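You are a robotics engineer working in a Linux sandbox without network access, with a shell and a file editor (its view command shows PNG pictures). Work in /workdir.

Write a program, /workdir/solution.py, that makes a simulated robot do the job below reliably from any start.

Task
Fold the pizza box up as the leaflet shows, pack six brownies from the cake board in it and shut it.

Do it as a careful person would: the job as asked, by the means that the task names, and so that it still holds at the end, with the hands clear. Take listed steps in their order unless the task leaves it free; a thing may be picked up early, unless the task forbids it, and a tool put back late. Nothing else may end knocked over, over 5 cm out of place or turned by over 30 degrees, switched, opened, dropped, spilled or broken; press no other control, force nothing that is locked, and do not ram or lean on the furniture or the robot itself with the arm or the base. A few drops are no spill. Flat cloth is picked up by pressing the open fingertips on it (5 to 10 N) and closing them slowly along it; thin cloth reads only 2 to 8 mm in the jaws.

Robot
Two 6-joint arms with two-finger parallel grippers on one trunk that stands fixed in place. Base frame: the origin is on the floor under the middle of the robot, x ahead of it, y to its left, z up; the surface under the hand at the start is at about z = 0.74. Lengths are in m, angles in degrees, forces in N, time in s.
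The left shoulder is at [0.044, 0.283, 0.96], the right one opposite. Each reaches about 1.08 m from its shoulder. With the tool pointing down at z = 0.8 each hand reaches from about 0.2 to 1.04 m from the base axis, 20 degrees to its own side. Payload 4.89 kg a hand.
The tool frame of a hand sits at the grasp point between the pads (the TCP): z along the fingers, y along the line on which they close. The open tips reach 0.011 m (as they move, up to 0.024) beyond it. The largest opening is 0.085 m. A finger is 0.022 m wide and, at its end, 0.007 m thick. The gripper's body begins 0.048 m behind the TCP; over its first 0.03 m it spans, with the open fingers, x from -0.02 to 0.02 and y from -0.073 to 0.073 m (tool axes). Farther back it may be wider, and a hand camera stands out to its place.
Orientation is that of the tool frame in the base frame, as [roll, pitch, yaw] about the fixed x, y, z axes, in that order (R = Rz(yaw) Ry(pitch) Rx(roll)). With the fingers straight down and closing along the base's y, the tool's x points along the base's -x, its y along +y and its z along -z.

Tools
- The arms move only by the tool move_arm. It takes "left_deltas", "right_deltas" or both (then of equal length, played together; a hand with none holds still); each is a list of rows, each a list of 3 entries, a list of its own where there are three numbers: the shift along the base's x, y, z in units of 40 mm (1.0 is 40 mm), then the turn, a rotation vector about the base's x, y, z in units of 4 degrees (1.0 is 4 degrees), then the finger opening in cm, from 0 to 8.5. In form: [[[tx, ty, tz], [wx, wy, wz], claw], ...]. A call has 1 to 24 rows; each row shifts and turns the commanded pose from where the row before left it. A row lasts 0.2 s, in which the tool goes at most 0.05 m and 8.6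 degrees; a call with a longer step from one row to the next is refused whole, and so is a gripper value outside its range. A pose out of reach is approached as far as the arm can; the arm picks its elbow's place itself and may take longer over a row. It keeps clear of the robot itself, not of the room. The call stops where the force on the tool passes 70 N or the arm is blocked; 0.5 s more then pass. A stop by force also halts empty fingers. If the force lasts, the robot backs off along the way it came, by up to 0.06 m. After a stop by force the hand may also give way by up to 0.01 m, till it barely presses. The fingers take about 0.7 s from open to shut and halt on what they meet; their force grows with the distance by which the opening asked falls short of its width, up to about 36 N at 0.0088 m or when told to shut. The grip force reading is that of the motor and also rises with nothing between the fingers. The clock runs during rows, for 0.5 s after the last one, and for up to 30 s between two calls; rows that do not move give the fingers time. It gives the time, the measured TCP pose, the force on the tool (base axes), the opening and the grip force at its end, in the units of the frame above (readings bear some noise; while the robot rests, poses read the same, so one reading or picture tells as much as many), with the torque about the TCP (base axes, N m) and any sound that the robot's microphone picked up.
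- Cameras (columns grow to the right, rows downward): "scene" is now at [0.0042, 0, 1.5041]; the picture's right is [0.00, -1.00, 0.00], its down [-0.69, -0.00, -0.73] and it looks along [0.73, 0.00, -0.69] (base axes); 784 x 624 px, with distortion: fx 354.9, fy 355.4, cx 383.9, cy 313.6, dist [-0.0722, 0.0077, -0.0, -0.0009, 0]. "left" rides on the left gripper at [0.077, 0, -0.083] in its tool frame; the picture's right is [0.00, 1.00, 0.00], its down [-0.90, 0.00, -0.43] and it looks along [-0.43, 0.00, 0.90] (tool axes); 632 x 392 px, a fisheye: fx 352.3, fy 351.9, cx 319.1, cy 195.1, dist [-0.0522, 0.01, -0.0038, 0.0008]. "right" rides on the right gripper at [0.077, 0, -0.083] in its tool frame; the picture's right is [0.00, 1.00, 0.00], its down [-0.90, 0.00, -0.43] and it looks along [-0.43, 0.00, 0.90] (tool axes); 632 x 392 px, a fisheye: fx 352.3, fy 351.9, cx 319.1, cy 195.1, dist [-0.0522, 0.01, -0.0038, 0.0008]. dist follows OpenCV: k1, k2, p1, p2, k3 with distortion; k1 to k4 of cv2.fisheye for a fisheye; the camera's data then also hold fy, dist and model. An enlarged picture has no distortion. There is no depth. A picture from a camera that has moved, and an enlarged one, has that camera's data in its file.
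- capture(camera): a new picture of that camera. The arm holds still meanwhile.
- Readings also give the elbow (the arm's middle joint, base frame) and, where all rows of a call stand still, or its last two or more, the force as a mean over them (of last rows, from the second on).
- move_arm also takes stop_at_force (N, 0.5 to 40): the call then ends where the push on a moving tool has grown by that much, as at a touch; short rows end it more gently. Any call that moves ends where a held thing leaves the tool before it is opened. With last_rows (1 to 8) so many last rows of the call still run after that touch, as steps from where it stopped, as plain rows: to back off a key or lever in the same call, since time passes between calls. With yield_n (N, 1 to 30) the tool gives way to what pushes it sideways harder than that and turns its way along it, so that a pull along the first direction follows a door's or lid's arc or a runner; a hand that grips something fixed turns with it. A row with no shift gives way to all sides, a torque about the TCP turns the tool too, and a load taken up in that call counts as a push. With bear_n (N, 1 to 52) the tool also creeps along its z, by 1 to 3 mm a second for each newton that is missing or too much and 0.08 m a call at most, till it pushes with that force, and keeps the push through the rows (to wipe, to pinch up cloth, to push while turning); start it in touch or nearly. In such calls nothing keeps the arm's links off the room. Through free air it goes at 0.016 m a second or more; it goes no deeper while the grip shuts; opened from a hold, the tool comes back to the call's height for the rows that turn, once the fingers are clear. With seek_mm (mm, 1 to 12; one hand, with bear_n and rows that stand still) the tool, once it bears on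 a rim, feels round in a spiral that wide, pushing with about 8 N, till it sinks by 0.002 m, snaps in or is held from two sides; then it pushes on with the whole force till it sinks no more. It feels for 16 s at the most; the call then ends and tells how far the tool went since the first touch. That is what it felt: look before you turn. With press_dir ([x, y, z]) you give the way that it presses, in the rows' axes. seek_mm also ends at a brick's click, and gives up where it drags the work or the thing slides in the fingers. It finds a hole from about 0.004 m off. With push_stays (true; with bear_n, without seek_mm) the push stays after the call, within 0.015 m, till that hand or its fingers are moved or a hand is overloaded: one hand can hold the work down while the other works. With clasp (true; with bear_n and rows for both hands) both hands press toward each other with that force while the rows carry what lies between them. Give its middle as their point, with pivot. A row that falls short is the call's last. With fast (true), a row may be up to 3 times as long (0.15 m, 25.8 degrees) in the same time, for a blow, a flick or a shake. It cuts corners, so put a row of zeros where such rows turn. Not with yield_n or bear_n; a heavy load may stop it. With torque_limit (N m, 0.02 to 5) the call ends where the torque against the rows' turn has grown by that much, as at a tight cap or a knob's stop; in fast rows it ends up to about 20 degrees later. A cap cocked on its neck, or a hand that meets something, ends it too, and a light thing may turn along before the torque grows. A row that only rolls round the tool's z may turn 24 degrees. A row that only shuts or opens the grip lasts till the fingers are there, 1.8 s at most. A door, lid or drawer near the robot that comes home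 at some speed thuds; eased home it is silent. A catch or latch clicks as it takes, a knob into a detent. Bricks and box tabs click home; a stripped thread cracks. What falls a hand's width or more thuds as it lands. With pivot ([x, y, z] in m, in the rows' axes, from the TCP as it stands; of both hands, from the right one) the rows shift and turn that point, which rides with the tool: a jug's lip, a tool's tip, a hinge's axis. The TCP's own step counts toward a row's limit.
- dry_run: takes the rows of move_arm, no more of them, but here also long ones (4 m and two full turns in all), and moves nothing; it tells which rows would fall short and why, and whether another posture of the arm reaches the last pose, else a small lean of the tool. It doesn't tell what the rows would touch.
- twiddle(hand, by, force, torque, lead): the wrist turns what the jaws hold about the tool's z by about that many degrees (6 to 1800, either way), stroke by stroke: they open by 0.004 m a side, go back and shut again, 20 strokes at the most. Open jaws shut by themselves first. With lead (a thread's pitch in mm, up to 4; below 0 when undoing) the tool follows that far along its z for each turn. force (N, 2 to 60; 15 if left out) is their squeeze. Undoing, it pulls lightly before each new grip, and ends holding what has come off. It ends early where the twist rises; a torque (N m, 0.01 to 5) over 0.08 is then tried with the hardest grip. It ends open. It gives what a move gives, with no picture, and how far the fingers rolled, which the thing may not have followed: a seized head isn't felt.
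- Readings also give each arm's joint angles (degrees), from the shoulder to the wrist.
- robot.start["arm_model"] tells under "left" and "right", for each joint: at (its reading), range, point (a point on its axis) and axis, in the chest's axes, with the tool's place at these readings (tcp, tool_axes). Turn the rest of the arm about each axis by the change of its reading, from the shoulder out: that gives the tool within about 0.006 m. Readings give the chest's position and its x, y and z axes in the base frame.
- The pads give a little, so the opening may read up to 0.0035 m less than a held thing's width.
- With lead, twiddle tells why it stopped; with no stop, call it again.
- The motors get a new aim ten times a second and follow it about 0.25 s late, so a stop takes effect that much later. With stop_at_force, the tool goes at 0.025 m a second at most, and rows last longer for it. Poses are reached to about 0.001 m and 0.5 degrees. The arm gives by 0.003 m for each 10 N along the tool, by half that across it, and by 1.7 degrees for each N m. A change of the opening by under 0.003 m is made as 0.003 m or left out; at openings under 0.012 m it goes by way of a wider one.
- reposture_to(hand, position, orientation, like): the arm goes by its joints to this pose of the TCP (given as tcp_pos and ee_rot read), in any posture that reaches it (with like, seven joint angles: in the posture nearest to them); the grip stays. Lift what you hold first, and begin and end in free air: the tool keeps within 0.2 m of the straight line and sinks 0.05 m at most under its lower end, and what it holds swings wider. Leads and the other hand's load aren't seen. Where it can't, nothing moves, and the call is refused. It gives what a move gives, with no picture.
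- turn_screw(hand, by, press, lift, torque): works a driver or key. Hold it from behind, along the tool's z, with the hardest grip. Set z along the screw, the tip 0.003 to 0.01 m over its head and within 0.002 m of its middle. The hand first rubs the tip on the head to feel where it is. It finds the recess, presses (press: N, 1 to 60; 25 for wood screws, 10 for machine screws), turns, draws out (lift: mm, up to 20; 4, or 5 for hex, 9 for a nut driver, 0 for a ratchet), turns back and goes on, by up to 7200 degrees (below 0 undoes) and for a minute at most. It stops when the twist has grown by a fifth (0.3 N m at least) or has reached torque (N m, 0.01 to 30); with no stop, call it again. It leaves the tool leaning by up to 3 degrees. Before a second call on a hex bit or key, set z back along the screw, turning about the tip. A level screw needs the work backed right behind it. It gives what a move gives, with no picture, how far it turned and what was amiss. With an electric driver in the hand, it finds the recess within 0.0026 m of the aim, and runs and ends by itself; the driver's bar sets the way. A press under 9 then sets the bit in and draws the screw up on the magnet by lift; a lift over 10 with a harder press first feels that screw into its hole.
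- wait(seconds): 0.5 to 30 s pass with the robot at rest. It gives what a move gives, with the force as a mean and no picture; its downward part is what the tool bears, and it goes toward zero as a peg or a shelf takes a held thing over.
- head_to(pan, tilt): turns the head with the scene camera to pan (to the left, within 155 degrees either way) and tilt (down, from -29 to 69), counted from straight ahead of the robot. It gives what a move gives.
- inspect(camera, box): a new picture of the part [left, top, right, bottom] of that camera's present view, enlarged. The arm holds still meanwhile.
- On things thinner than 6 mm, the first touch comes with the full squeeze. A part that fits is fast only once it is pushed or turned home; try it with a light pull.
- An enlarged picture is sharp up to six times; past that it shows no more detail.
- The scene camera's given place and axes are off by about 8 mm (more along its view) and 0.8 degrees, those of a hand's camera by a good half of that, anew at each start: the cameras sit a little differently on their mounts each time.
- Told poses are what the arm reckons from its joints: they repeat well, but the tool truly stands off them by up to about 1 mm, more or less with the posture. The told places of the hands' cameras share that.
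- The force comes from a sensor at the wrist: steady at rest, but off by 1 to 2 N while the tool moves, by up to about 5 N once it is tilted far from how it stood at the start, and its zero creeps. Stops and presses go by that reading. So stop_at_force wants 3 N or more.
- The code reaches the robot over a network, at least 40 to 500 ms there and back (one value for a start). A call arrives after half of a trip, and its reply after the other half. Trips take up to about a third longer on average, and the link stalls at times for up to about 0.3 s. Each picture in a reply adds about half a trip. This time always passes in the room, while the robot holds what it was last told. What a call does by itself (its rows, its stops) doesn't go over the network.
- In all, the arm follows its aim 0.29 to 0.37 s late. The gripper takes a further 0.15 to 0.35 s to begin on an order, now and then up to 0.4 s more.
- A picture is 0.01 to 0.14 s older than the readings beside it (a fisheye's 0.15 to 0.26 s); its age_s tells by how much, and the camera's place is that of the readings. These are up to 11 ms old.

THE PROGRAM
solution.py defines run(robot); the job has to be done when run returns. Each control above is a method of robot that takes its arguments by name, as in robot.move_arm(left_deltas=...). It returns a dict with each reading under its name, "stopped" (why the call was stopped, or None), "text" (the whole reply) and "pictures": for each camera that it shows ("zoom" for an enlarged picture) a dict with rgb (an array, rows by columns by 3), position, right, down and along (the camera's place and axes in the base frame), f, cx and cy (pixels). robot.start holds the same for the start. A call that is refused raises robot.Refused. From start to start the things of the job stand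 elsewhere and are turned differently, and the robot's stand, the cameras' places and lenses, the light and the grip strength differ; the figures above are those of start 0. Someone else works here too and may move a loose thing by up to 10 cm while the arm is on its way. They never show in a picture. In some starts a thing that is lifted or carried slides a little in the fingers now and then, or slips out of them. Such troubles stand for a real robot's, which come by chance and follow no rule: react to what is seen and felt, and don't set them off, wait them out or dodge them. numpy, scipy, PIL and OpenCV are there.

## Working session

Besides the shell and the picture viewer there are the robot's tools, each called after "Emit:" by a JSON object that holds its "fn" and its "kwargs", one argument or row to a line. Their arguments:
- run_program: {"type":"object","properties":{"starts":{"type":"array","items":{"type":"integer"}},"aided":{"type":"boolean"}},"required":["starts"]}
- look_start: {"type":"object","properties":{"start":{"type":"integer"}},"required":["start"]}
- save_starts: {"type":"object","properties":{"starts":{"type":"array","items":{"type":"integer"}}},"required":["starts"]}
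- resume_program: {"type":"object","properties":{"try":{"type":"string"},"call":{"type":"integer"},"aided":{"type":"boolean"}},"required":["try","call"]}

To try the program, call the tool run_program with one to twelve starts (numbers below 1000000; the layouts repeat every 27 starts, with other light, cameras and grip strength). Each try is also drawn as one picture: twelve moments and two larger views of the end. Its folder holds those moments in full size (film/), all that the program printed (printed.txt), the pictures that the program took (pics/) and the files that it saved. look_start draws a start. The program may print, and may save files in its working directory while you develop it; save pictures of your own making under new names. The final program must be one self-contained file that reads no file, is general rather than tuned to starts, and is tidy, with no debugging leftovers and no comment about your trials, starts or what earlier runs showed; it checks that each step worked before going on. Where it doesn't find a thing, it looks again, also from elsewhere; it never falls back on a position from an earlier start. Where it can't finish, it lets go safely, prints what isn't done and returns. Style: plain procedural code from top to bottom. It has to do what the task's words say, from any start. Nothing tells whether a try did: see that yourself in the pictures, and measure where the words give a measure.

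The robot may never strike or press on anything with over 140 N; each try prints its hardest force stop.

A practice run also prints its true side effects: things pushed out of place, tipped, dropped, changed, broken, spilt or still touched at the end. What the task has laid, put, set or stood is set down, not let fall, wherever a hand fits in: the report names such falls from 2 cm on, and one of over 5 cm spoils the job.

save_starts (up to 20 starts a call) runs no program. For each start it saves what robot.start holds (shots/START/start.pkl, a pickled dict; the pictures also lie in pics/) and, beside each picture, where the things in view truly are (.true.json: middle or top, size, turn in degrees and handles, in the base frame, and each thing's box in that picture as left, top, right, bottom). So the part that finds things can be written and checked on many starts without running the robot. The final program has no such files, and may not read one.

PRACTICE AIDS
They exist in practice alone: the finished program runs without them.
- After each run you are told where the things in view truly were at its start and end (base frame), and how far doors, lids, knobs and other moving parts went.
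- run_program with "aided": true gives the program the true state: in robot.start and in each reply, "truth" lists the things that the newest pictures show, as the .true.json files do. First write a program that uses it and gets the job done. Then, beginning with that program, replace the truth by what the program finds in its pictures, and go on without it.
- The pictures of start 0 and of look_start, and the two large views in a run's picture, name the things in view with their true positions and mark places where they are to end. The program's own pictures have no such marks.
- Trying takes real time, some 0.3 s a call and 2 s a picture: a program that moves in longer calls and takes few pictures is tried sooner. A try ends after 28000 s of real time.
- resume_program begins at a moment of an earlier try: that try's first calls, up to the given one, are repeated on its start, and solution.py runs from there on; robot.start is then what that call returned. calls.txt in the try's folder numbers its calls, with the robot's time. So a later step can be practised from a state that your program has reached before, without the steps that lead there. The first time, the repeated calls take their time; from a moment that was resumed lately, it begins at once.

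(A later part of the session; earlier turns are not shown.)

```bash
cd /workdir && wc -l src/*.py dev/*.py && cat src/a_model.py src/c_motion.py
```

```text
   146 src/a_model.py
   220 src/b_vision.py
   239 src/c_motion.py
   215 src/d_tray.py
   355 src/e_lid.py
     4 dev/build.py
    29 dev/cam.py
    21 dev/e1.py
    14 dev/e10.py
    76 dev/e2.py
    10 dev/e3.py
     2 dev/e4.py
    13 dev/e5.py
    12 dev/e6.py
     4 dev/e7.py
     5 dev/e8.py
     3 dev/e9.py
    10 dev/ed.py
    86 dev/hooks.py
    10 dev/ik.py
    93 dev/lib.py
    12 dev/mk.py
    23 dev/reach.py
    12 dev/sheet.py
   240 dev/st.py
   240 dev/st_ok044.py
    11 dev/tb.py
    19 dev/to.py
    26 dev/tv.py
  2150 total
"""Fold the pizza box, pack six brownies into it and shut it.

Box frame: the origin is on the table under the middle of the box's floor, X runs
across the box away from the robot, Y from the front wall to the lid, Z up.
Lengths are in m, angles in degrees, finger openings in cm.
"""
from types import SimpleNamespace

import cv2
import numpy as np
from scipy.optimize import least_squares
from scipy.spatial.transform import Rotation

EX, EY, EZ = np.eye(3)
TABLE = 0.74
CARD = 0.002
HALF_X, HALF_Y = 0.0964, 0.0856     # half size of the box's floor
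WALL = 0.0526                       # height of the walls
WALL_TOP = 0.0057                   # strip between the front wall and the inner wall
INNER_X = 0.0922                    # half width of the inner wall
EAR_Y = 0.0827                      # creases of the ears
LID, WING_X = 0.1623, 0.092         # length and half width of the lid
BROWNIE, BROWNIE_HEIGHT, BOARD = 0.044, 0.02, 0.01
TIP = 0.0242                        # from the TCP to the end of the shut fingers
FINGER = 0.011                      # half width of a finger
HANDS = ('left', 'right')
PARKED = {'left': (0.55, 0.55, 1.05), 'right': (0.55, -0.5, 1.05)}

S = SimpleNamespace()


class Failed(Exception):
    """A step did not work."""


# ---------------------------------------------------------------- geometry

def unit(v):
    v = np.asarray(v, float)
    return v / np.linalg.norm(v)


def sin(deg):
    return np.sin(np.radians(deg))


def cos(deg):
    return np.cos(np.radians(deg))


def rot(axis, deg):
    x, y, z = unit(axis)
    k = np.array([[0, -z, y], [z, 0, -x], [-y, x, 0]])
    return np.eye(3) + sin(deg) * k + (1 - cos(deg)) * k @ k


def across(deg):
    """The direction that lies deg above +Y."""
    return np.array([0, cos(deg), sin(deg)])


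def tilted(point, deg):
    """Where a point of the box goes when the box is tipped on its lower front edge."""
    edge = np.array([0, -HALF_Y - CARD / 2, 0])
    return edge + rot(EX, deg) @ (point - edge)


def tool(z, y):
    """Tool axes with the fingers along z and the jaws closing as near to y as they can."""
    z = unit(z)
    y = unit(y - z * (y @ z))
    return np.column_stack([np.cross(y, z), y, z])


def down(yaw=0, toward=(0, 1), lean=0):
    """Fingers down and turned by yaw, then the wrist leant toward a level direction."""
    return rot(np.cross(EZ, [*toward, 0]), lean) @ rot(EZ, yaw) @ tool(-EZ, EY)


def mirrored(half):
    return half + [(-x, y) for x, y in half[::-1]]


def make_panels():
    """name: (parent, point on the crease, direction away from it, outline on the flat blank)"""
    top = HALF_Y + WALL
    inner = top + WALL_TOP
    end = top + LID
    rim = HALF_X + WALL
    panels = {
        'floor': (None, None, None, mirrored([(HALF_X, -HALF_Y), (HALF_X, HALF_Y)])),
        'front': ('floor', (0, -HALF_Y), (0, -1), mirrored([(HALF_X, -top), (HALF_X, -HALF_Y)])),
        'top': ('front', (0, -top), (0, -1), mirrored([(0.0933, -inner), (0.0933, -top)])),
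        'inner': ('top', (0, -inner), (0, -1), mirrored([(INNER_X, -0.195), (INNER_X, -inner)])),
        'back': ('floor', (0, HALF_Y), (0, 1), mirrored([(HALF_X, HALF_Y), (HALF_X, top)])),
        'lid': ('back', (0, top), (0, 1), mirrored([(WING_X, top), (WING_X, end)])),
        'flap': ('lid', (0, end), (0, 1), mirrored([(0.0874, end), (0.0774, 0.346)])),
    }
    wing = [(0, 5.5), (9.5, 8.5), (18.5, 13.7), (26.7, 23), (33, 31.5), (45.5, 54.3), (45.5, 139), (0, 159)]
    ear = [(0.0985, EAR_Y), (0.1474, EAR_Y), (0.1474, 0.127), (0.133, 0.142), (0.0985, 0.142)]
    for s in (-1, 1):
        side = [(HALF_X, -EAR_Y), (rim, -EAR_Y), (rim, EAR_Y), (HALF_X, EAR_Y)]
        panels['side', s] = ('floor', (s * HALF_X, 0), (s, 0), [(s * x, y) for x, y in side])
        panels['wing', s] = ('lid', (s * WING_X, 0), (s, 0),
                             [(s * (WING_X + t / 1000), top + y / 1000) for t, y in wing])
        for e in (-1, 1):
            panels['ear', s, e] = (('side', s), (0, e * EAR_Y), (0, e), [(s * x, e * y) for x, y in ear])
    return panels


def rim_points(outline, gap=0.004):
    """Points along a flat outline and the outward direction at each."""
    corners = np.array([(x, y, 0) for x, y in outline], float)
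    points, outward = [], []
    for a, b in zip(corners, np.roll(corners, -1, 0)):
        n = max(1, int(np.linalg.norm(b - a) / gap))
        out = unit(np.cross(b - a, EZ))
        out *= np.sign(out @ (a - corners.mean(0)))
        points += [a + (b - a) * (i + 0.5) / n for i in range(n)]
        outward += [out] * n
    return np.array(points), np.array(outward)


PANELS = make_panels()
RIMS = {name: rim_points(panel[3]) for name, panel in PANELS.items()}
HINGES = [name for name in PANELS if name != 'floor']


def panel_frames(box):
    """For each panel the turn and shift that take it from the flat blank into the room."""
    turn = rot(EZ, box['yaw'])
    floor = turn @ tilted(CARD / 2 * EZ, box['tilt']) + [box['x'], box['y'], TABLE]
    frames = {'floor': (turn @ rot(EX, box['tilt']), floor)}
    for name in HINGES:
        parent, point, away, _ = PANELS[name]
        turn, shift = frames[parent]
        fold = rot((away[1], -away[0], 0), box[name])
        point = np.array([*point, 0])
        frames[name] = (turn @ fold, shift + turn @ (point - fold @ point))
    return frames


def outline(box):
    """The corners of all panels, in the room."""
    return np.array([turn @ (x, y, 0) + shift
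                     for name, (turn, shift) in panel_frames(box).items() for x, y in PANELS[name][3]])


# ---------------------------------------------------------------- motion, all in the box frame

def box_axes():
    return rot(EZ, S.state['yaw'])


def to_room(point):
    return box_axes() @ point + [S.state['x'], S.state['y'], TABLE]


def to_box(point):
    return box_axes().T @ (np.array(point) - [S.state['x'], S.state['y'], TABLE])


def reached(hand):
    return to_box(S.reading[hand + '_tcp_pos'])


def aimed(hand):
    return to_box(S.aim[hand][0])


def force(hand):
    return box_axes().T @ S.reading[hand + '_ft_force']


def grip(hand):
    return S.reading[hand + '_grip_width']


def sync(hand):
    """Takes the hand's measured pose as the one that the next rows start from."""
    turn = Rotation.from_euler('xyz', S.reading[hand + '_ee_rot'], degrees=True).as_matrix()
    S.aim[hand][:2] = np.array(S.reading[hand + '_tcp_pos']), turn


def leg(hand, point, turn=None, opening=None):
    """Shift, rotation vector and opening that lead from the hand's aim to a waypoint, its new aim."""
    old_point, old_turn, old_opening = S.aim[hand]
    S.aim[hand] = [old_point if point is None else to_room(point),
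                   old_turn if turn is None else box_axes() @ turn,
                   old_opening if opening is None else opening]
    spin = Rotation.from_matrix(S.aim[hand][1] @ old_turn.T).as_rotvec(degrees=True)
    return S.aim[hand][0] - old_point, spin, float(S.aim[hand][2])


def move(paths, step=0.04, turn=8.0, **options):
    """Plays a list of waypoints (point, tool axes, opening) for each hand in paths; None keeps a value.

    Returns why the robot stopped early, or None.
    """
    rows = {hand: [] for hand in paths}
    for i in range(max(map(len, paths.values()))):
        legs = {hand: leg(hand, *path[min(i, len(path) - 1)]) for hand, path in paths.items()}
        size = max(max(np.linalg.norm(shift) / step, np.linalg.norm(spin) / turn) for shift, spin, _ in legs.values())
        count = max(1, int(np.ceil(size - 1e-6)))
        for hand, (shift, spin, opening) in legs.items():
            rows[hand] += [[(shift / count / 0.04).tolist(), (spin / count / 4).tolist(), opening]] * count
    if 'press_dir' in options:
        options['press_dir'] = (box_axes() @ options['press_dir']).tolist()
    for first in range(0, max(map(len, rows.values())), 24):
        S.reading = S.robot.move_arm(**{hand + '_deltas': rows[hand][first:first + 24] for hand in rows}, **options)
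        if S.reading['stopped']:
            break
    stopped = S.reading['stopped']
    for hand in paths:
        astray = np.linalg.norm(reached(hand) - aimed(hand)) > 0.004 and np.linalg.norm(force(hand)) < 4
        if stopped or astray or 'bear_n' in options:
            sync(hand)
    if stopped and 'stop_at_force' not in options:
        raise Failed('the arm was stopped: ' + stopped)
    return stopped


def shift(hand, offset, opening=None, **options):
    return move({hand: [(aimed(hand) + offset, None, opening)]}, **options)


def jaws(hand, opening):
    move({hand: [(None, None, opening)]})


def rise(hands, height):
    """Takes the hands straight up, till their TCPs are at least that high."""
    for _ in range(2):
        low = [hand for hand in hands if reached(hand)[2] < height - 0.01]
        if low:
            move({hand: [((*aimed(hand)[:2], height),)] for hand in low})


def bear(hand, newtons, direction=-EZ, rows=6):
    """Presses with a force that stays until this hand is moved again."""
    move({hand: [(None,)] * rows}, bear_n=newtons, push_stays=True, press_dir=direction)


def touch_card(hand):
    """Lowers the fingertips on to a panel that lies on the table."""
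    move({hand: [((*aimed(hand)[:2], 0.04),)]}, step=0.02)
    if not shift(hand, -0.04 * EZ, step=0.002, stop_at_force=4):
        raise Failed('there is no card under the fingers')


def pin(hand, newtons):
    """Holds the box down from where the hand hovers, and looks where it lies now."""
    touch_card(hand)
    bear(hand, newtons)
    if look() > 0.015:
        raise Failed('the box moved as it was being held down')


def hover(paths):
    """Follows the waypoints, and the box too for as long as it is seen to have moved."""
    move(paths)
    for _ in range(4):
        moved = look()
        for hand in paths:
            if np.linalg.norm(S.aim[hand][0] - S.reading[hand + '_tcp_pos']) > 0.002:
                sync(hand)
        move({hand: path[-1:] for hand, path in paths.items()})
        if moved < 0.005:
            return
    raise Failed('the box does not lie still')


def park(hands=HANDS):
    rise(hands, 0.2)
    move({hand: [(to_box(PARKED[hand]), down(-S.state['yaw']))] for hand in hands})


def require(condition, trouble):
    if not condition:
        raise Failed(trouble)


def holds_card(hand):
    return 0.0012 < grip(hand) < 0.005


# ---------------------------------------------------------------- looking

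POSE = {'x': 0.03, 'y': 0.03, 'yaw': 5.0}


def mount(camera, size):
    return {(camera, i): size * (0.008 if i < 3 else 0.8) for i in range(6)}


def snapshot(camera):
    S.robot.wait(seconds=0.5)
    return prepared(S.robot.capture(camera=camera)['pictures'][camera], camera)


def turn_head(pan, tilt):
    S.reading = S.robot.head_to(pan=pan, tilt=tilt)
    S.scene = snapshot('scene')


def zoom(middle, half):
    """An enlarged picture of the head camera that reaches half to each side of a point in the room."""
    limit = np.array(S.scene['rgb'].shape[1::-1]) - 1
    size = half * S.scene['f'] / np.linalg.norm(middle - S.scene['position']) * np.array([1, 0.8])
    centre = np.clip(project(S.scene, S.state, middle), size, limit - size)
    box = [int(value) for value in (*(centre - size), *(centre + size))]
    return prepared(S.robot.inspect(camera='scene', box=box)['pictures']['zoom'], 'scene')


def zoom_on_box(wider=0.0):
    corners = outline(S.state)
    return zoom((corners.min(0) + corners.max(0)) / 2, np.ptp(corners[:, 1]) / 2 + 0.08 + wider)


def expect(angles, loose=True):
    """Notes how hinges stand now; the loose ones are fitted anew in every picture."""
    S.state.update(angles)
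    S.loose = (S.loose - set(angles)) | (set(angles) if loose else set())


def fit_box(pic, start, reaches=(0.012, 0.005, 0.002)):
    """Fits the box to a picture and, if it matches, takes over its place and the hinges that can be seen."""
    state, doubt, matches = fit([pic], start, {**POSE, **dict.fromkeys(sorted(S.loose, key=str), 8.0)}, reaches)
    if matches:
        S.state.update({key: state[key] for key in (*POSE, 'front', 'back', 'lid')})
    return matches


def look():
    """Finds the box anew and tells how far any corner of its floor is from where it was thought to be."""
    corners = [(s * HALF_X, e * HALF_Y, 0) for s in (-1, 1) for e in (-1, 1)]
    before = [to_room(corner) for corner in corners]
    if not fit_box(zoom_on_box(), S.state):
        pic = zoom_on_box(0.14)
        start = search(pic, S.state, S.state['yaw'] + np.arange(-45, 46, 5.0))
        require(fit_box(pic, start, (0.02, 0.012, 0.005, 0.002)), 'the box is not to be seen')
    return max(np.linalg.norm(to_room(corner) - place) for corner, place in zip(corners, before))


def find_blank(attempt):
    """Finds the flat blank and, from views of it from three sides, how the cameras sit on their mounts."""
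    park()
    turn_head(8 + 10 * attempt, 44)
    S.state = search(S.scene, S.state, np.arange(-90, 90, 5.0))
    S.state = fit([zoom_on_box()], S.state, POSE, (0.025, 0.012, 0.005))[0]
    x, y, _ = to_room((0, 0.075, 0))
    views = []
    for yaw, place in ((80, (min(x, 0.7), y - 0.21)), (0, (min(x - 0.1, 0.66), y)), (-80, (min(x, 0.7), y + 0.21))):
        point = np.array([*place, TABLE + 0.34]) - down(yaw) @ [0.077, 0, -0.083]
        move({'left': [(to_box(point), down(yaw - S.state['yaw']), 8.5)]})
        views.append(snapshot('left'))
    park(['left'])
    state = fit(views, S.state, POSE, (0.035, 0.02, 0.01))[0]
    state, _, seen_by_hand = fit(views, state, {**POSE, **mount('left', 0.6)})
    state, _, seen_by_head = fit([zoom_on_box()], state, mount('scene', 1), (0.04, 0.025, 0.012, 0.005, 0.002))
    believable = all(abs(state[key]) < 4 * spread for key, spread in mount('scene', 1).items())
    require(seen_by_hand and seen_by_head and believable, 'the flat box is not to be seen')
    S.state = state


def free_brownies(wanted):
    """The brownies that stand outside the box; looks farther round if there are fewer than wanted."""
    for half in (0.22, 0.3, 0.42):
        found = single_brownies(zoom(S.board, half), S.state)
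        found = [(place, yaw) for place, yaw in found if np.abs(to_box(place)[:2]).max() > 0.11]
        if len(found) >= wanted:
            break
    return found


def find_board(attempt):
    """Finds the six brownies, and from them the outline of their board."""
    S.board = to_room((0, -0.3 - 0.1 * attempt, 0))
    rough = single_brownies(zoom(S.board, 0.42), S.state)
    require(rough, 'no brownie is to be seen')
    S.board = np.median([place for place, _ in rough], 0)
    places = np.array([place[:2] for place, _ in free_brownies(6)], np.float32)
    require(len(places) >= 6, 'six brownies are not to be seen')
    middle, size, turn = cv2.minAreaRect(places)
    S.board_corners = cv2.boxPoints((middle, np.add(size, 0.075), turn))
```

```bash
cd /workdir && cat src/b_vision.py src/d_tray.py
```

```text
# ---------------------------------------------------------------- vision

def camera_frame(pic, state):
    """Place and axes of a picture's camera, corrected for how it sits on its mount."""
    error = np.array([state[pic['camera'], i] for i in range(6)])
    axes = np.array([pic['right'], pic['down'], pic['along']], float)
    turn = Rotation.from_rotvec(error[3:], degrees=True).as_matrix()
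    return pic['position'] + error[:3] @ axes, turn @ axes


def project(pic, state, points):
    place, axes = camera_frame(pic, state)
    x, y, z = np.moveaxis((np.asarray(points) - place) @ axes.T, -1, 0)
    if pic.get('model') == 'fisheye':
        r = np.hypot(x, y) + 1e-9
        t = np.arctan2(r, z)
        scale = t * np.polyval([*pic['dist'][::-1], 1], t * t) / r
        a, b = x * scale, y * scale
    else:
        a, b = x / np.maximum(z, 1e-3), y / np.maximum(z, 1e-3)
        if 'dist' in pic:
            k1, k2, p1, p2, k3 = pic['dist']
            r2 = a * a + b * b
            scale = np.polyval([k3, k2, k1, 1], r2)
            a, b = (a * scale + 2 * p1 * a * b + p2 * (r2 + 2 * a * a),
                    b * scale + 2 * p2 * a * b + p1 * (r2 + 2 * b * b))
    return np.stack([pic['f'] * a + pic['cx'], pic.get('fy', pic['f']) * b + pic['cy']], -1)


def sample(image, uv):
    uv = uv.astype(np.float32)
    return cv2.remap(image, uv[..., 0], uv[..., 1], cv2.INTER_LINEAR)


def prepared(pic, camera):
    """Adds to a picture how card-like and how wood-like each pixel is."""
    pic = dict(pic, camera=camera, position=np.array(pic['position']))
    red, _, blue = cv2.split(cv2.GaussianBlur(pic['rgb'].astype(np.float32), (0, 0), 0.8))
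    level = np.median(red)
    pic['whiteness'] = (blue - 0.55 * red) / level
    pic['card'] = ((blue > 0.62 * red) & (blue < 1.25 * red) & (red > 0.4 * level)).astype(np.float32)
    pic['wood'] = ((blue < 0.56 * red) & (red > 0.35 * level)).astype(np.float32)
    return pic


def silhouette(frames, to_pixels, shape):
    mask = np.zeros(shape, np.uint8)
    for name, (turn, shift) in frames.items():
        corners = np.array([(x, y, 0) for x, y in PANELS[name][3]])
        steps = np.linspace(0, 1, 4, endpoint=False)[:, None]
        dense = corners[:, None] + steps * (np.roll(corners, -1, 0) - corners)[:, None]
        uv = to_pixels(dense.reshape(-1, 3) @ turn.T + shift)
        cv2.fillPoly(mask, [np.round(uv * 8).astype(np.int32)], 1, shift=3)
    return mask


def find_edges(pic, state, reach):
    """Looks across the box's expected silhouette for the edge between card and wood.

    Returns per panel the points of its outline whose edge was found, the direction of the
    search and the edge's place along it; and the share of the outline that lies on wood.
    """
    frames = panel_frames(state)
    place, _ = camera_frame(pic, state)
    height, width = pic['card'].shape
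    mask = silhouette(frames, lambda p: project(pic, state, p), (height, width))
    mask = mask.astype(np.float32)
    found, on_wood = {}, []
    for name, (turn, shift) in frames.items():
        points, outward = RIMS[name]
        facing = np.sign(turn[:, 2] @ (place - shift - turn @ points.mean(0)))
        points = points + facing * CARD / 2 * EZ
        room = points @ turn.T + shift
        uv = project(pic, state, room)
        along = project(pic, state, room + 0.001 * np.cross(outward, EZ) @ turn.T) - uv
        out = project(pic, state, room + 0.001 * outward @ turn.T) - uv
        normal = along[:, ::-1] * [1, -1] / (np.linalg.norm(along, axis=1)[:, None] + 1e-9)
        normal *= np.sign((normal * out).sum(1))[:, None]
        per_mm = 0.001 * pic['f'] / np.linalg.norm(room.mean(0) - place)
        near = max(3.0, 2.5 * per_mm)
        probe = sample(mask, uv[:, None] + normal[:, None] * np.array([-1, 1, 2])[:, None] * near)
        keep = (probe[:, 0] > 0.5) & (probe[:, 1:].max(1) < 0.5)
        keep &= ((uv > 6) & (uv < [width - 6, height - 6])).all(1)
        if not keep.any():
            continue
        points, uv, normal = points[keep], uv[keep], normal[keep]
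        on_wood += list(sample(pic['wood'], (uv - normal * near)[:, None])[:, 0])
        span = max(2.0, reach * 1000 * per_mm) + near
        offsets = np.arange(-span, span, 0.5)
        line = uv[:, None] + normal[:, None] * offsets[:, None]
        white, card, wood = (sample(pic[key], line) for key in ('whiteness', 'card', 'wood'))
        k = int(near * 2)
        drop = (white[:, k - 3:-k - 3] - white[:, k + 3:-k + 3]) * (card[:, :-2 * k] * wood[:, 2 * k:] > 0.5)
        best = np.clip(drop.argmax(1), 1, drop.shape[1] - 2)
        before, peak, after = (drop[np.arange(len(best)), best + i] for i in (-1, 0, 1))
        good = (peak > 0.1) & (before > 0) & (after > 0) & (peak >= np.maximum(before, after))
        edge = offsets[k + best] + 0.25 * (after - before) / (2 * peak - before - after + 1e-9)
        found[name] = (points[good], normal[good], ((normal * uv).sum(1) + edge)[good], per_mm)
    return found, np.mean(on_wood) if on_wood else 1.0


def fit(pics, state, spread, reaches=(0.012, 0.005, 0.002)):
    """Adjusts the entries of state named in spread (with their prior spreads) to the pictures.

    Returns the new state, each entry's remaining uncertainty and whether the outline matches.
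    """
    keys, widths = list(spread), np.array(list(spread.values()))
    prior = np.array([state[key] for key in keys])

    def at(steps):
        return {**state, **dict(zip(keys, prior + steps * widths))}

    def misses(steps, edges):
        trial = at(steps)
        frames = panel_frames(trial)
        result = [np.zeros(0)]
        for pic, (found, _) in zip(pics, edges):
            if not any(len(entry[0]) for entry in found.values()):
                continue
            room = np.vstack([found[n][0] @ frames[n][0].T + frames[n][1] for n in found])
            normal, place = (np.concatenate([entry[i] for entry in found.values()]) for i in (1, 2))
            per_mm = np.mean([entry[3] for entry in found.values()])
            result.append(((project(pic, trial, room) * normal).sum(1) - place) / per_mm)
        return np.concatenate(result)

    steps = np.zeros(len(keys))
    for reach in reaches:
        edges = [find_edges(pic, at(steps), reach) for pic in pics]
        soft = max(0.4, 200 * reach)
        result = least_squares(lambda x: np.r_[soft * np.arcsinh(misses(x, edges) / soft), 2 * x], steps)
        steps = result.x
    doubt = 2 * widths * np.sqrt(np.diag(np.linalg.inv(result.jac.T @ result.jac)))
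    close = np.abs(misses(steps, edges)) < 1.2
    matches = close.sum() > 25 * len(pics) and close.mean() > 0.6 and max(e[1] for e in edges) < 0.12
    return at(steps), dict(zip(keys, doubt)), matches


def cover(pic, state):
    """How well the box's silhouette lies on card and not on wood."""
    mask = silhouette(panel_frames(state), lambda p: project(pic, state, p), pic['card'].shape)
    return ((pic['card'] - 3 * pic['wood']) * mask).sum() / mask.sum()


def search(pic, state, yaws, cell=0.004):
    """The place and turn on the whole table at which the box's silhouette covers card best."""
    xs, ys = np.arange(0.2, 1.4, cell), np.arange(-0.6, 1.0, cell)
    grid = np.stack([*np.meshgrid(xs, ys, indexing='ij'), np.full((len(xs), len(ys)), TABLE)], -1)
    uv = project(pic, state, grid)
    card, wood = sample(pic['card'], uv), sample(pic['wood'], uv)
    place, _ = camera_frame(pic, state)
    half = int(0.4 / cell)
    card, wood = (np.pad(image, half) for image in (card, wood))
    middle = np.array([state['x'], state['y']])

    def to_cells(points):
        seen = place + (points - place) * (TABLE - place[2]) / (points[:, 2:] - place[2])
        return ((seen[:, :2] - middle) / cell + half)[:, ::-1]

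    best = (-np.inf, None)
    for yaw in yaws:
        mask = silhouette(panel_frames({**state, 'yaw': yaw}), to_cells, (2 * half + 1,) * 2)
        ring = cv2.dilate(mask, np.ones((9, 9), np.uint8)) - mask
        inside = cv2.matchTemplate(card - 2 * wood, mask.astype(np.float32), cv2.TM_CCORR)
        around = cv2.matchTemplate(wood, ring.astype(np.float32), cv2.TM_CCORR)
        _, score, _, (j, i) = cv2.minMaxLoc(inside / mask.sum() + around / ring.sum())
        if score > best[0]:
            best = (score, {**state, 'x': xs[i], 'y': ys[j], 'yaw': yaw})
    return best[1]


def tints(pic):
    """Per pixel: is it dark and reddish like cake, and how green is it beside the table's wood?"""
    rgb = cv2.GaussianBlur(pic['rgb'].astype(np.float32), (0, 0), 1.0) + 1
    red, green, _ = cv2.split(rgb / np.median(rgb[pic['wood'] > 0], 0))
    cake = (green < 0.53) & (green < 1.12 * red) | (green < 0.62) & (green < 0.92 * red)
    return cake.astype(np.uint8), green / red


def fit_brownie(pic, state, contour, base):
    """Fits a block with rounded edges that stands at the height base to a dark patch.

    Returns its place and turn, and how far its outline is from that of the patch.
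    """
    ways = np.array([(cos(a), sin(a)) for a in range(0, 360, 10)]).T
    extent = (contour @ ways).max(0) + 0.5
    radius = 0.002
    half = BROWNIE / 2 - radius
    corners = np.array([(x, y, z) for x in (-half, half) for y in (-half, half)
                        for z in (radius, BROWNIE_HEIGHT - radius)])

    def misses(p):
        room = corners @ rot(EZ, p[2]).T + [p[0], p[1], base]
        pixel = np.linalg.norm(room[0] - pic['position']) / pic['f']
        return ((project(pic, state, room) @ ways).max(0) - extent) * pixel + radius

    best = min((least_squares(misses, [0.75, 0, yaw], x_scale=[1, 1, 2000]) for yaw in (-25, 25)),
               key=lambda result: result.cost)
    return np.array([*best.x[:2], base]), (best.x[2] + 45) % 90 - 45, np.sqrt(np.mean(best.fun ** 2))


def single_brownies(pic, state):
    """Middle of the underside and turn of each brownie that stands free on the board or the table."""
    cake, greenness = tints(pic)
    size = BROWNIE * pic['f'] / 1.05
    cake = cv2.morphologyEx(cake, cv2.MORPH_OPEN, np.ones((int(size / 30) * 2 + 1,) * 2, np.uint8))
    ring = np.array([(-0.028, -0.015, 0), (-0.028, 0, 0), (-0.028, 0.015, 0), (-0.018, 0.028, 0), (-0.018, -0.028, 0)])
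    brownies = []
    for contour in cv2.findContours(cake, cv2.RETR_EXTERNAL, cv2.CHAIN_APPROX_SIMPLE)[0]:
        area = cv2.contourArea(cv2.convexHull(contour))
        if not 0.5 < area / size ** 2 < 2 or cv2.contourArea(contour) < 0.6 * area:
            continue
        place, yaw, miss = fit_brownie(pic, state, contour[:, 0], TABLE + BOARD)
        ground = np.median(sample(greenness, project(pic, state, place + ring @ rot(EZ, yaw).T)[None]))
        if ground < 1.025:
            place, yaw, miss = fit_brownie(pic, state, contour[:, 0], TABLE)
        if miss < 0.0018 and 0.9 < ground < 1.18:
            brownies.append((place, yaw))
    return brownies


# ---------------------------------------------------------------- sides, ears and front wall

def slide_blank(goal):
    """Slides and turns the flat blank under the open left fingers."""
    spot = (-0.08, 0.112)
    hover({'left': [((*spot, 0.12), down(), 8.5), ((*spot, 0.07), down(), 8.5)]})
    touch_card('left')
    height = reached('left')[2]
    move({'left': [(None,)] * 3}, bear_n=8)
    S.state.update(goal)
    move({'left': [((*spot, height), down())]}, step=0.008, turn=3, bear_n=8)
    rise(['left'], 0.12)
    look()


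def place_blank(attempt):
    """Brings the blank to where both arms reach all of it, clear of the board."""
    if not attempt:
        nearest = min(outline(S.state)[:, 0].min(), S.board_corners[:, 0].min())
        S.work = {'x': np.clip(nearest + 0.085, 0.7, 0.735),
                  'y': max(0.18, S.board_corners[:, 1].max() + 0.225), 'yaw': 3.0}
    for _ in range(5):
        miss = {key: S.work[key] - S.state[key] for key in POSE}
        if np.hypot(miss['x'], miss['y']) < 0.012 and abs(miss['yaw']) < 3.5:
            return
        slide_blank({**S.work, 'yaw': S.work['yaw'] + 0.15 * miss['yaw']})
    raise Failed('the flat box does not follow the fingers')


def seat(hand, edge, out, newtons):
    """Presses the flank of the shut fingers against a cut edge that lies on the table."""
    point = edge + out * (FINGER + 0.005)
    move({hand: [(point + (TIP + 0.004) * EZ,)]}, step=0.01)
    on_table = shift(hand, -0.0055 * EZ, step=0.001, stop_at_force=3)
    height = (reached(hand)[2] if on_table else TIP) - 0.0005
    require(height < TIP + 0.0015, 'the fingers do not get down beside an edge')
    move({hand: [(point + height * EZ,)]})
    require(shift(hand, -0.016 * out, step=0.0012, stop_at_force=5), 'the fingers do not meet an edge')
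    move({hand: [(None,)] * 6}, bear_n=newtons, push_stays=True, press_dir=-out)


def arc(hand, out, radius, first, last, ease=0.0, **options):
    """Carries the hand up round a crease; out is the direction from the crease to the hand."""
    start = aimed(hand) - radius * (out * cos(first) + EZ * sin(first))
    angles = np.linspace(first, last, int((last - first) / 2.5) + 1)[1:]
    move({hand: [(start + radius * (out * cos(a) + EZ * sin(a)) + out * ease * (a - first) / (last - first),)
                 for a in angles]}, **options)


def fold_side(attempt, s):
    """Lifts a side by friction on its edge and creases it far past upright, as it springs back."""
    y, out = 0.035, s * EX
    holder = down(0, (-0.3 * s - 0.3, -1), 35)
    hover({'left': [((s * 0.17, y, 0.14), down(), 0), ((s * 0.17, y, 0.1), down(), 0)],
           'right': [((-0.01 * s, -0.08, 0.14), holder, 0), ((-0.01 * s, -0.05, 0.1), holder, 0)]})
    pin('right', 45)
    edge = np.array([s * (HALF_X + WALL), y, 0])
    move({'left': [(edge + out * (FINGER + 0.005) + 0.035 * EZ,)]})
    zero = force('left')
    for newtons in (13, 15, 17):
        seat('left', edge, out, newtons)
        arc('left', out, WALL, 0, 24, bear_n=newtons, press_dir=-out)
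        lifted = (force('left') - zero) @ out > 3
        move({'left': [((edge[0] + s * (FINGER + 0.012), y, aimed('left')[2]),)]}, step=0.008)
        if lifted:
            break
    seat('left', edge, out, 10)
    arc('left', out, WALL, 8, 60, 0.002)

    def pushing(a):
        return ((s * (HALF_X + FINGER + 0.042 * cos(a) + 0.001 * sin(a)), y,
                 TIP + 0.001 + 0.042 * sin(a) - 0.001 * cos(a)),)

    move({'left': [pushing(90)]}, step=0.004)
    move({'left': [pushing(a) for a in range(95, 156, 5)]})
    folded = np.linalg.norm(force('left') - zero) > 3.5
    move({'left': [pushing(a) for a in (159, 163, 166)]})
    move({'left': [pushing(a) for a in range(150, 59, -15)]})
    rise(HANDS, 0.14)
    require(folded, 'a side does not come up')
    expect({('side', s): 82, ('ear', s, -1): -28, ('ear', s, 1): -28})


def pin_inner_wall():
    holder = down(90, (0, -1), 40)
    hover({'right': [((-0.02, -0.19, 0.14), holder, 0), ((-0.02, -0.18, 0.09), holder, 0)]})
    pin('right', 10)


def fold_ear(attempt, s, e):
    """Takes an ear between the jaws and swings it in, far past its place."""
    if reached('right')[2] > 0.05:
        pin_inner_wall()
    else:
        look()
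    leaning = rot(EY, s * (2 if (s, e) == (1, -1) else 8))

    def holding(a, opening, above=0.0):
        swing = rot(EZ, s * e * a)
        point = np.array([0, e * EAR_Y, 0.022 + TIP + above]) + swing @ [0, e * 0.047, 0]
        return leaning @ point + [s * HALF_X, 0, CARD / 2], leaning @ swing @ down(-s * e * 90), opening

    first = (-25, 10, 60)[attempt]
    move({'left': [holding(first, 5.5, 0.09)]})
    move({'left': [holding(first, 5.5)]}, step=0.015)
    jaws('left', 0)
    require(holds_card('left'), 'an ear is not between the fingers')
    move({'left': [holding(a, 0) for a in np.linspace(first, 158, 27)[1:]]})
    held = holds_card('left')
    move({'left': [holding(a, 0) for a in np.linspace(158, 85, 10)[1:]]})
    jaws('left', 2)
    move({'left': [holding(85, 2, 0.09)]})
    require(held, 'an ear slipped from the fingers')
    expect({('ear', s, e): 83})


def lift_front(attempt):
    """Lifts the front wall with the inner wall, by friction on the inner wall's short edge."""
    holder, edge = down(-90, (0, 1), 35), np.array([-INNER_X, -0.185, 0])
    beside = edge - EX * 0.023
    rise(HANDS, 0.14)
    hover({'left': [((0, -0.04, 0.15), holder, 0), ((0, -0.05, 0.1), holder, 0)],
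           'right': [(beside + 0.14 * EZ, down(), 0), (beside + 0.1 * EZ, down(), 0)]})
    pin('left', 48)
    move({'right': [(beside + 0.04 * EZ,)]})
    seat('right', edge, -EX, 10 + 2 * attempt)
    radius = -edge[1] - HALF_Y
    arc('right', -EY, radius, 0, 40, bear_n=10 + 2 * attempt, press_dir=EX)
    if force('right')[0] < -4:
        arc('right', -EY, radius, 40, 88, bear_n=8 + 2 * attempt, press_dir=EX)
    lifted = force('right')[0] < -4 and reached('right')[2] > 0.11
    shift('right', -0.025 * EX, step=0.008)
    rise(HANDS, 0.15)
    require(lifted, 'the front wall does not come up')
    expect({'front': 39})


def pin_floor():
    """Holds the floor down with the left hand, leaving the front wall free."""
    if reached('left')[2] > 0.05:
        holder = down(0, (0, 1), 35)
        hover({'left': [((0, 0.035, 0.15), holder, 0), ((0, 0.035, 0.11), holder, 0)]})
        pin('left', 30)


def bend_inner_wall(attempt):
    """Creases the inner wall, so that pressing on it later rolls it over and doesn't flatten the front."""
    pin_floor()

    def holding(front, bend, opening, back=0.0):
        point = (np.array([-0.02, -HALF_Y, CARD / 2]) + WALL * across(180 - front)
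                 + WALL_TOP * across(180 - front - 0.15 * bend) + 0.03 * across(180 - front - bend))
        turn = rot(EX, 90 - front - bend) @ rot(EY, -20)
        return point + turn @ EZ * (TIP + back), turn @ down(), opening

    front = S.state['front']
    move({'right': [((-0.12, -0.2, 0.15), None, 4.5), holding(front, 0, 4.5, 0.05)]})
    move({'right': [holding(front, 0, 4.5)]}, step=0.015)
    jaws('right', 0)
    require(holds_card('right'), 'the inner wall is not between the fingers')
    move({'right': [holding(*angles, 0) for angles in ((39, 30), (35, 60), (25, 85), (15, 105))]}, turn=5, step=0.005)
    held = holds_card('right')
    move({'right': [holding(30, 52, 0)]}, turn=5, step=0.005)
    jaws('right', 3)
    move({'right': [holding(30, 52, 3, 0.05)]})
    require(held, 'the inner wall slipped from the fingers')
    expect({'front': 36, 'inner': 46})


def roll_front(attempt):
    """The right hand stands the front wall up and bears on its top, the left rolls the inner wall down."""
    pin_floor()
    turn = down(90, (0, -1), 30)

    def behind_ridge(front, off=0.0):
        point = (np.array([-0.018, -HALF_Y, CARD / 2]) + (WALL + WALL_TOP) * across(180 - front)
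                 + (CARD / 2 + off) * across(270 - front))
        slid = FINGER * np.clip((90 - front) / 40, 0, 1)
        return point + rot(EX, 30) @ [0, -slid, TIP + 0.002], turn, 0

    start = behind_ridge(30, 0.015)[0]
    move({'right': [(start + [0, -0.03, 0.08], turn, 0), (start + [0, -0.01, 0], turn, 0)]})
    move({'right': [behind_ridge(a) for a in range(30, 91, 5)]})
    bear('right', 20)
    rise(['left'], 0.15)
    expect({'front': 90, 'top': 4, 'inner': 58})
    look()

    def on_inner_wall(bend):
        ridge = np.array([0.024, -HALF_Y, CARD / 2 + WALL]) + WALL_TOP * across(90 - np.clip(bend - 100, 0, 80))
        point = ridge + 0.039 * across(90 - bend) + (CARD / 2 + FINGER * abs(sin(bend - 125))) * across(180 - bend)
        return point + TIP * across(55), down(-90, (0, 1), 35), 0

    point, axes, _ = on_inner_wall(60)
    move({'left': [(point + 0.03 * EZ, axes, 0)]})
    for first, last in ((60, 120), (125, 140), (145, 160), (165, 170), (175, 180), (185, 185)):
        move({'left': [on_inner_wall(bend) for bend in range(first, last + 1, 5)]})
        require(np.linalg.norm(force('left')) < 50, 'the inner wall jams')
    bear('left', 8, -EY, 8)
    sounds = S.reading['text']
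    for first, last, newtons in ((30, 15, 25), (15, 0, 35), (0, 0, 50)):
        sync('right')
        tip = reached('right') - TIP * across(90 + first)
        move({'right': [(tip + TIP * across(90 + a), down(90, (0, -1), a)) for a in np.linspace(first, last, 7)[1:]]},
             bear_n=newtons, push_stays=True, press_dir=-EZ)
        sounds += S.reading['text']
    rise(['right'], 0.11)
    move({'right': [((-0.02, -0.18, 0.16),)]})
    sync('left')
    shift('left', (0, 0.03, 0.03))
    rise(HANDS, 0.16)
    require('click' in sounds, 'the tabs of the inner wall do not click into their slots')
    expect(dict.fromkeys(['front', 'top', 'inner', ('side', -1), ('side', 1), ('ear', -1, -1), ('ear', 1, -1)], 89.5), False)
```

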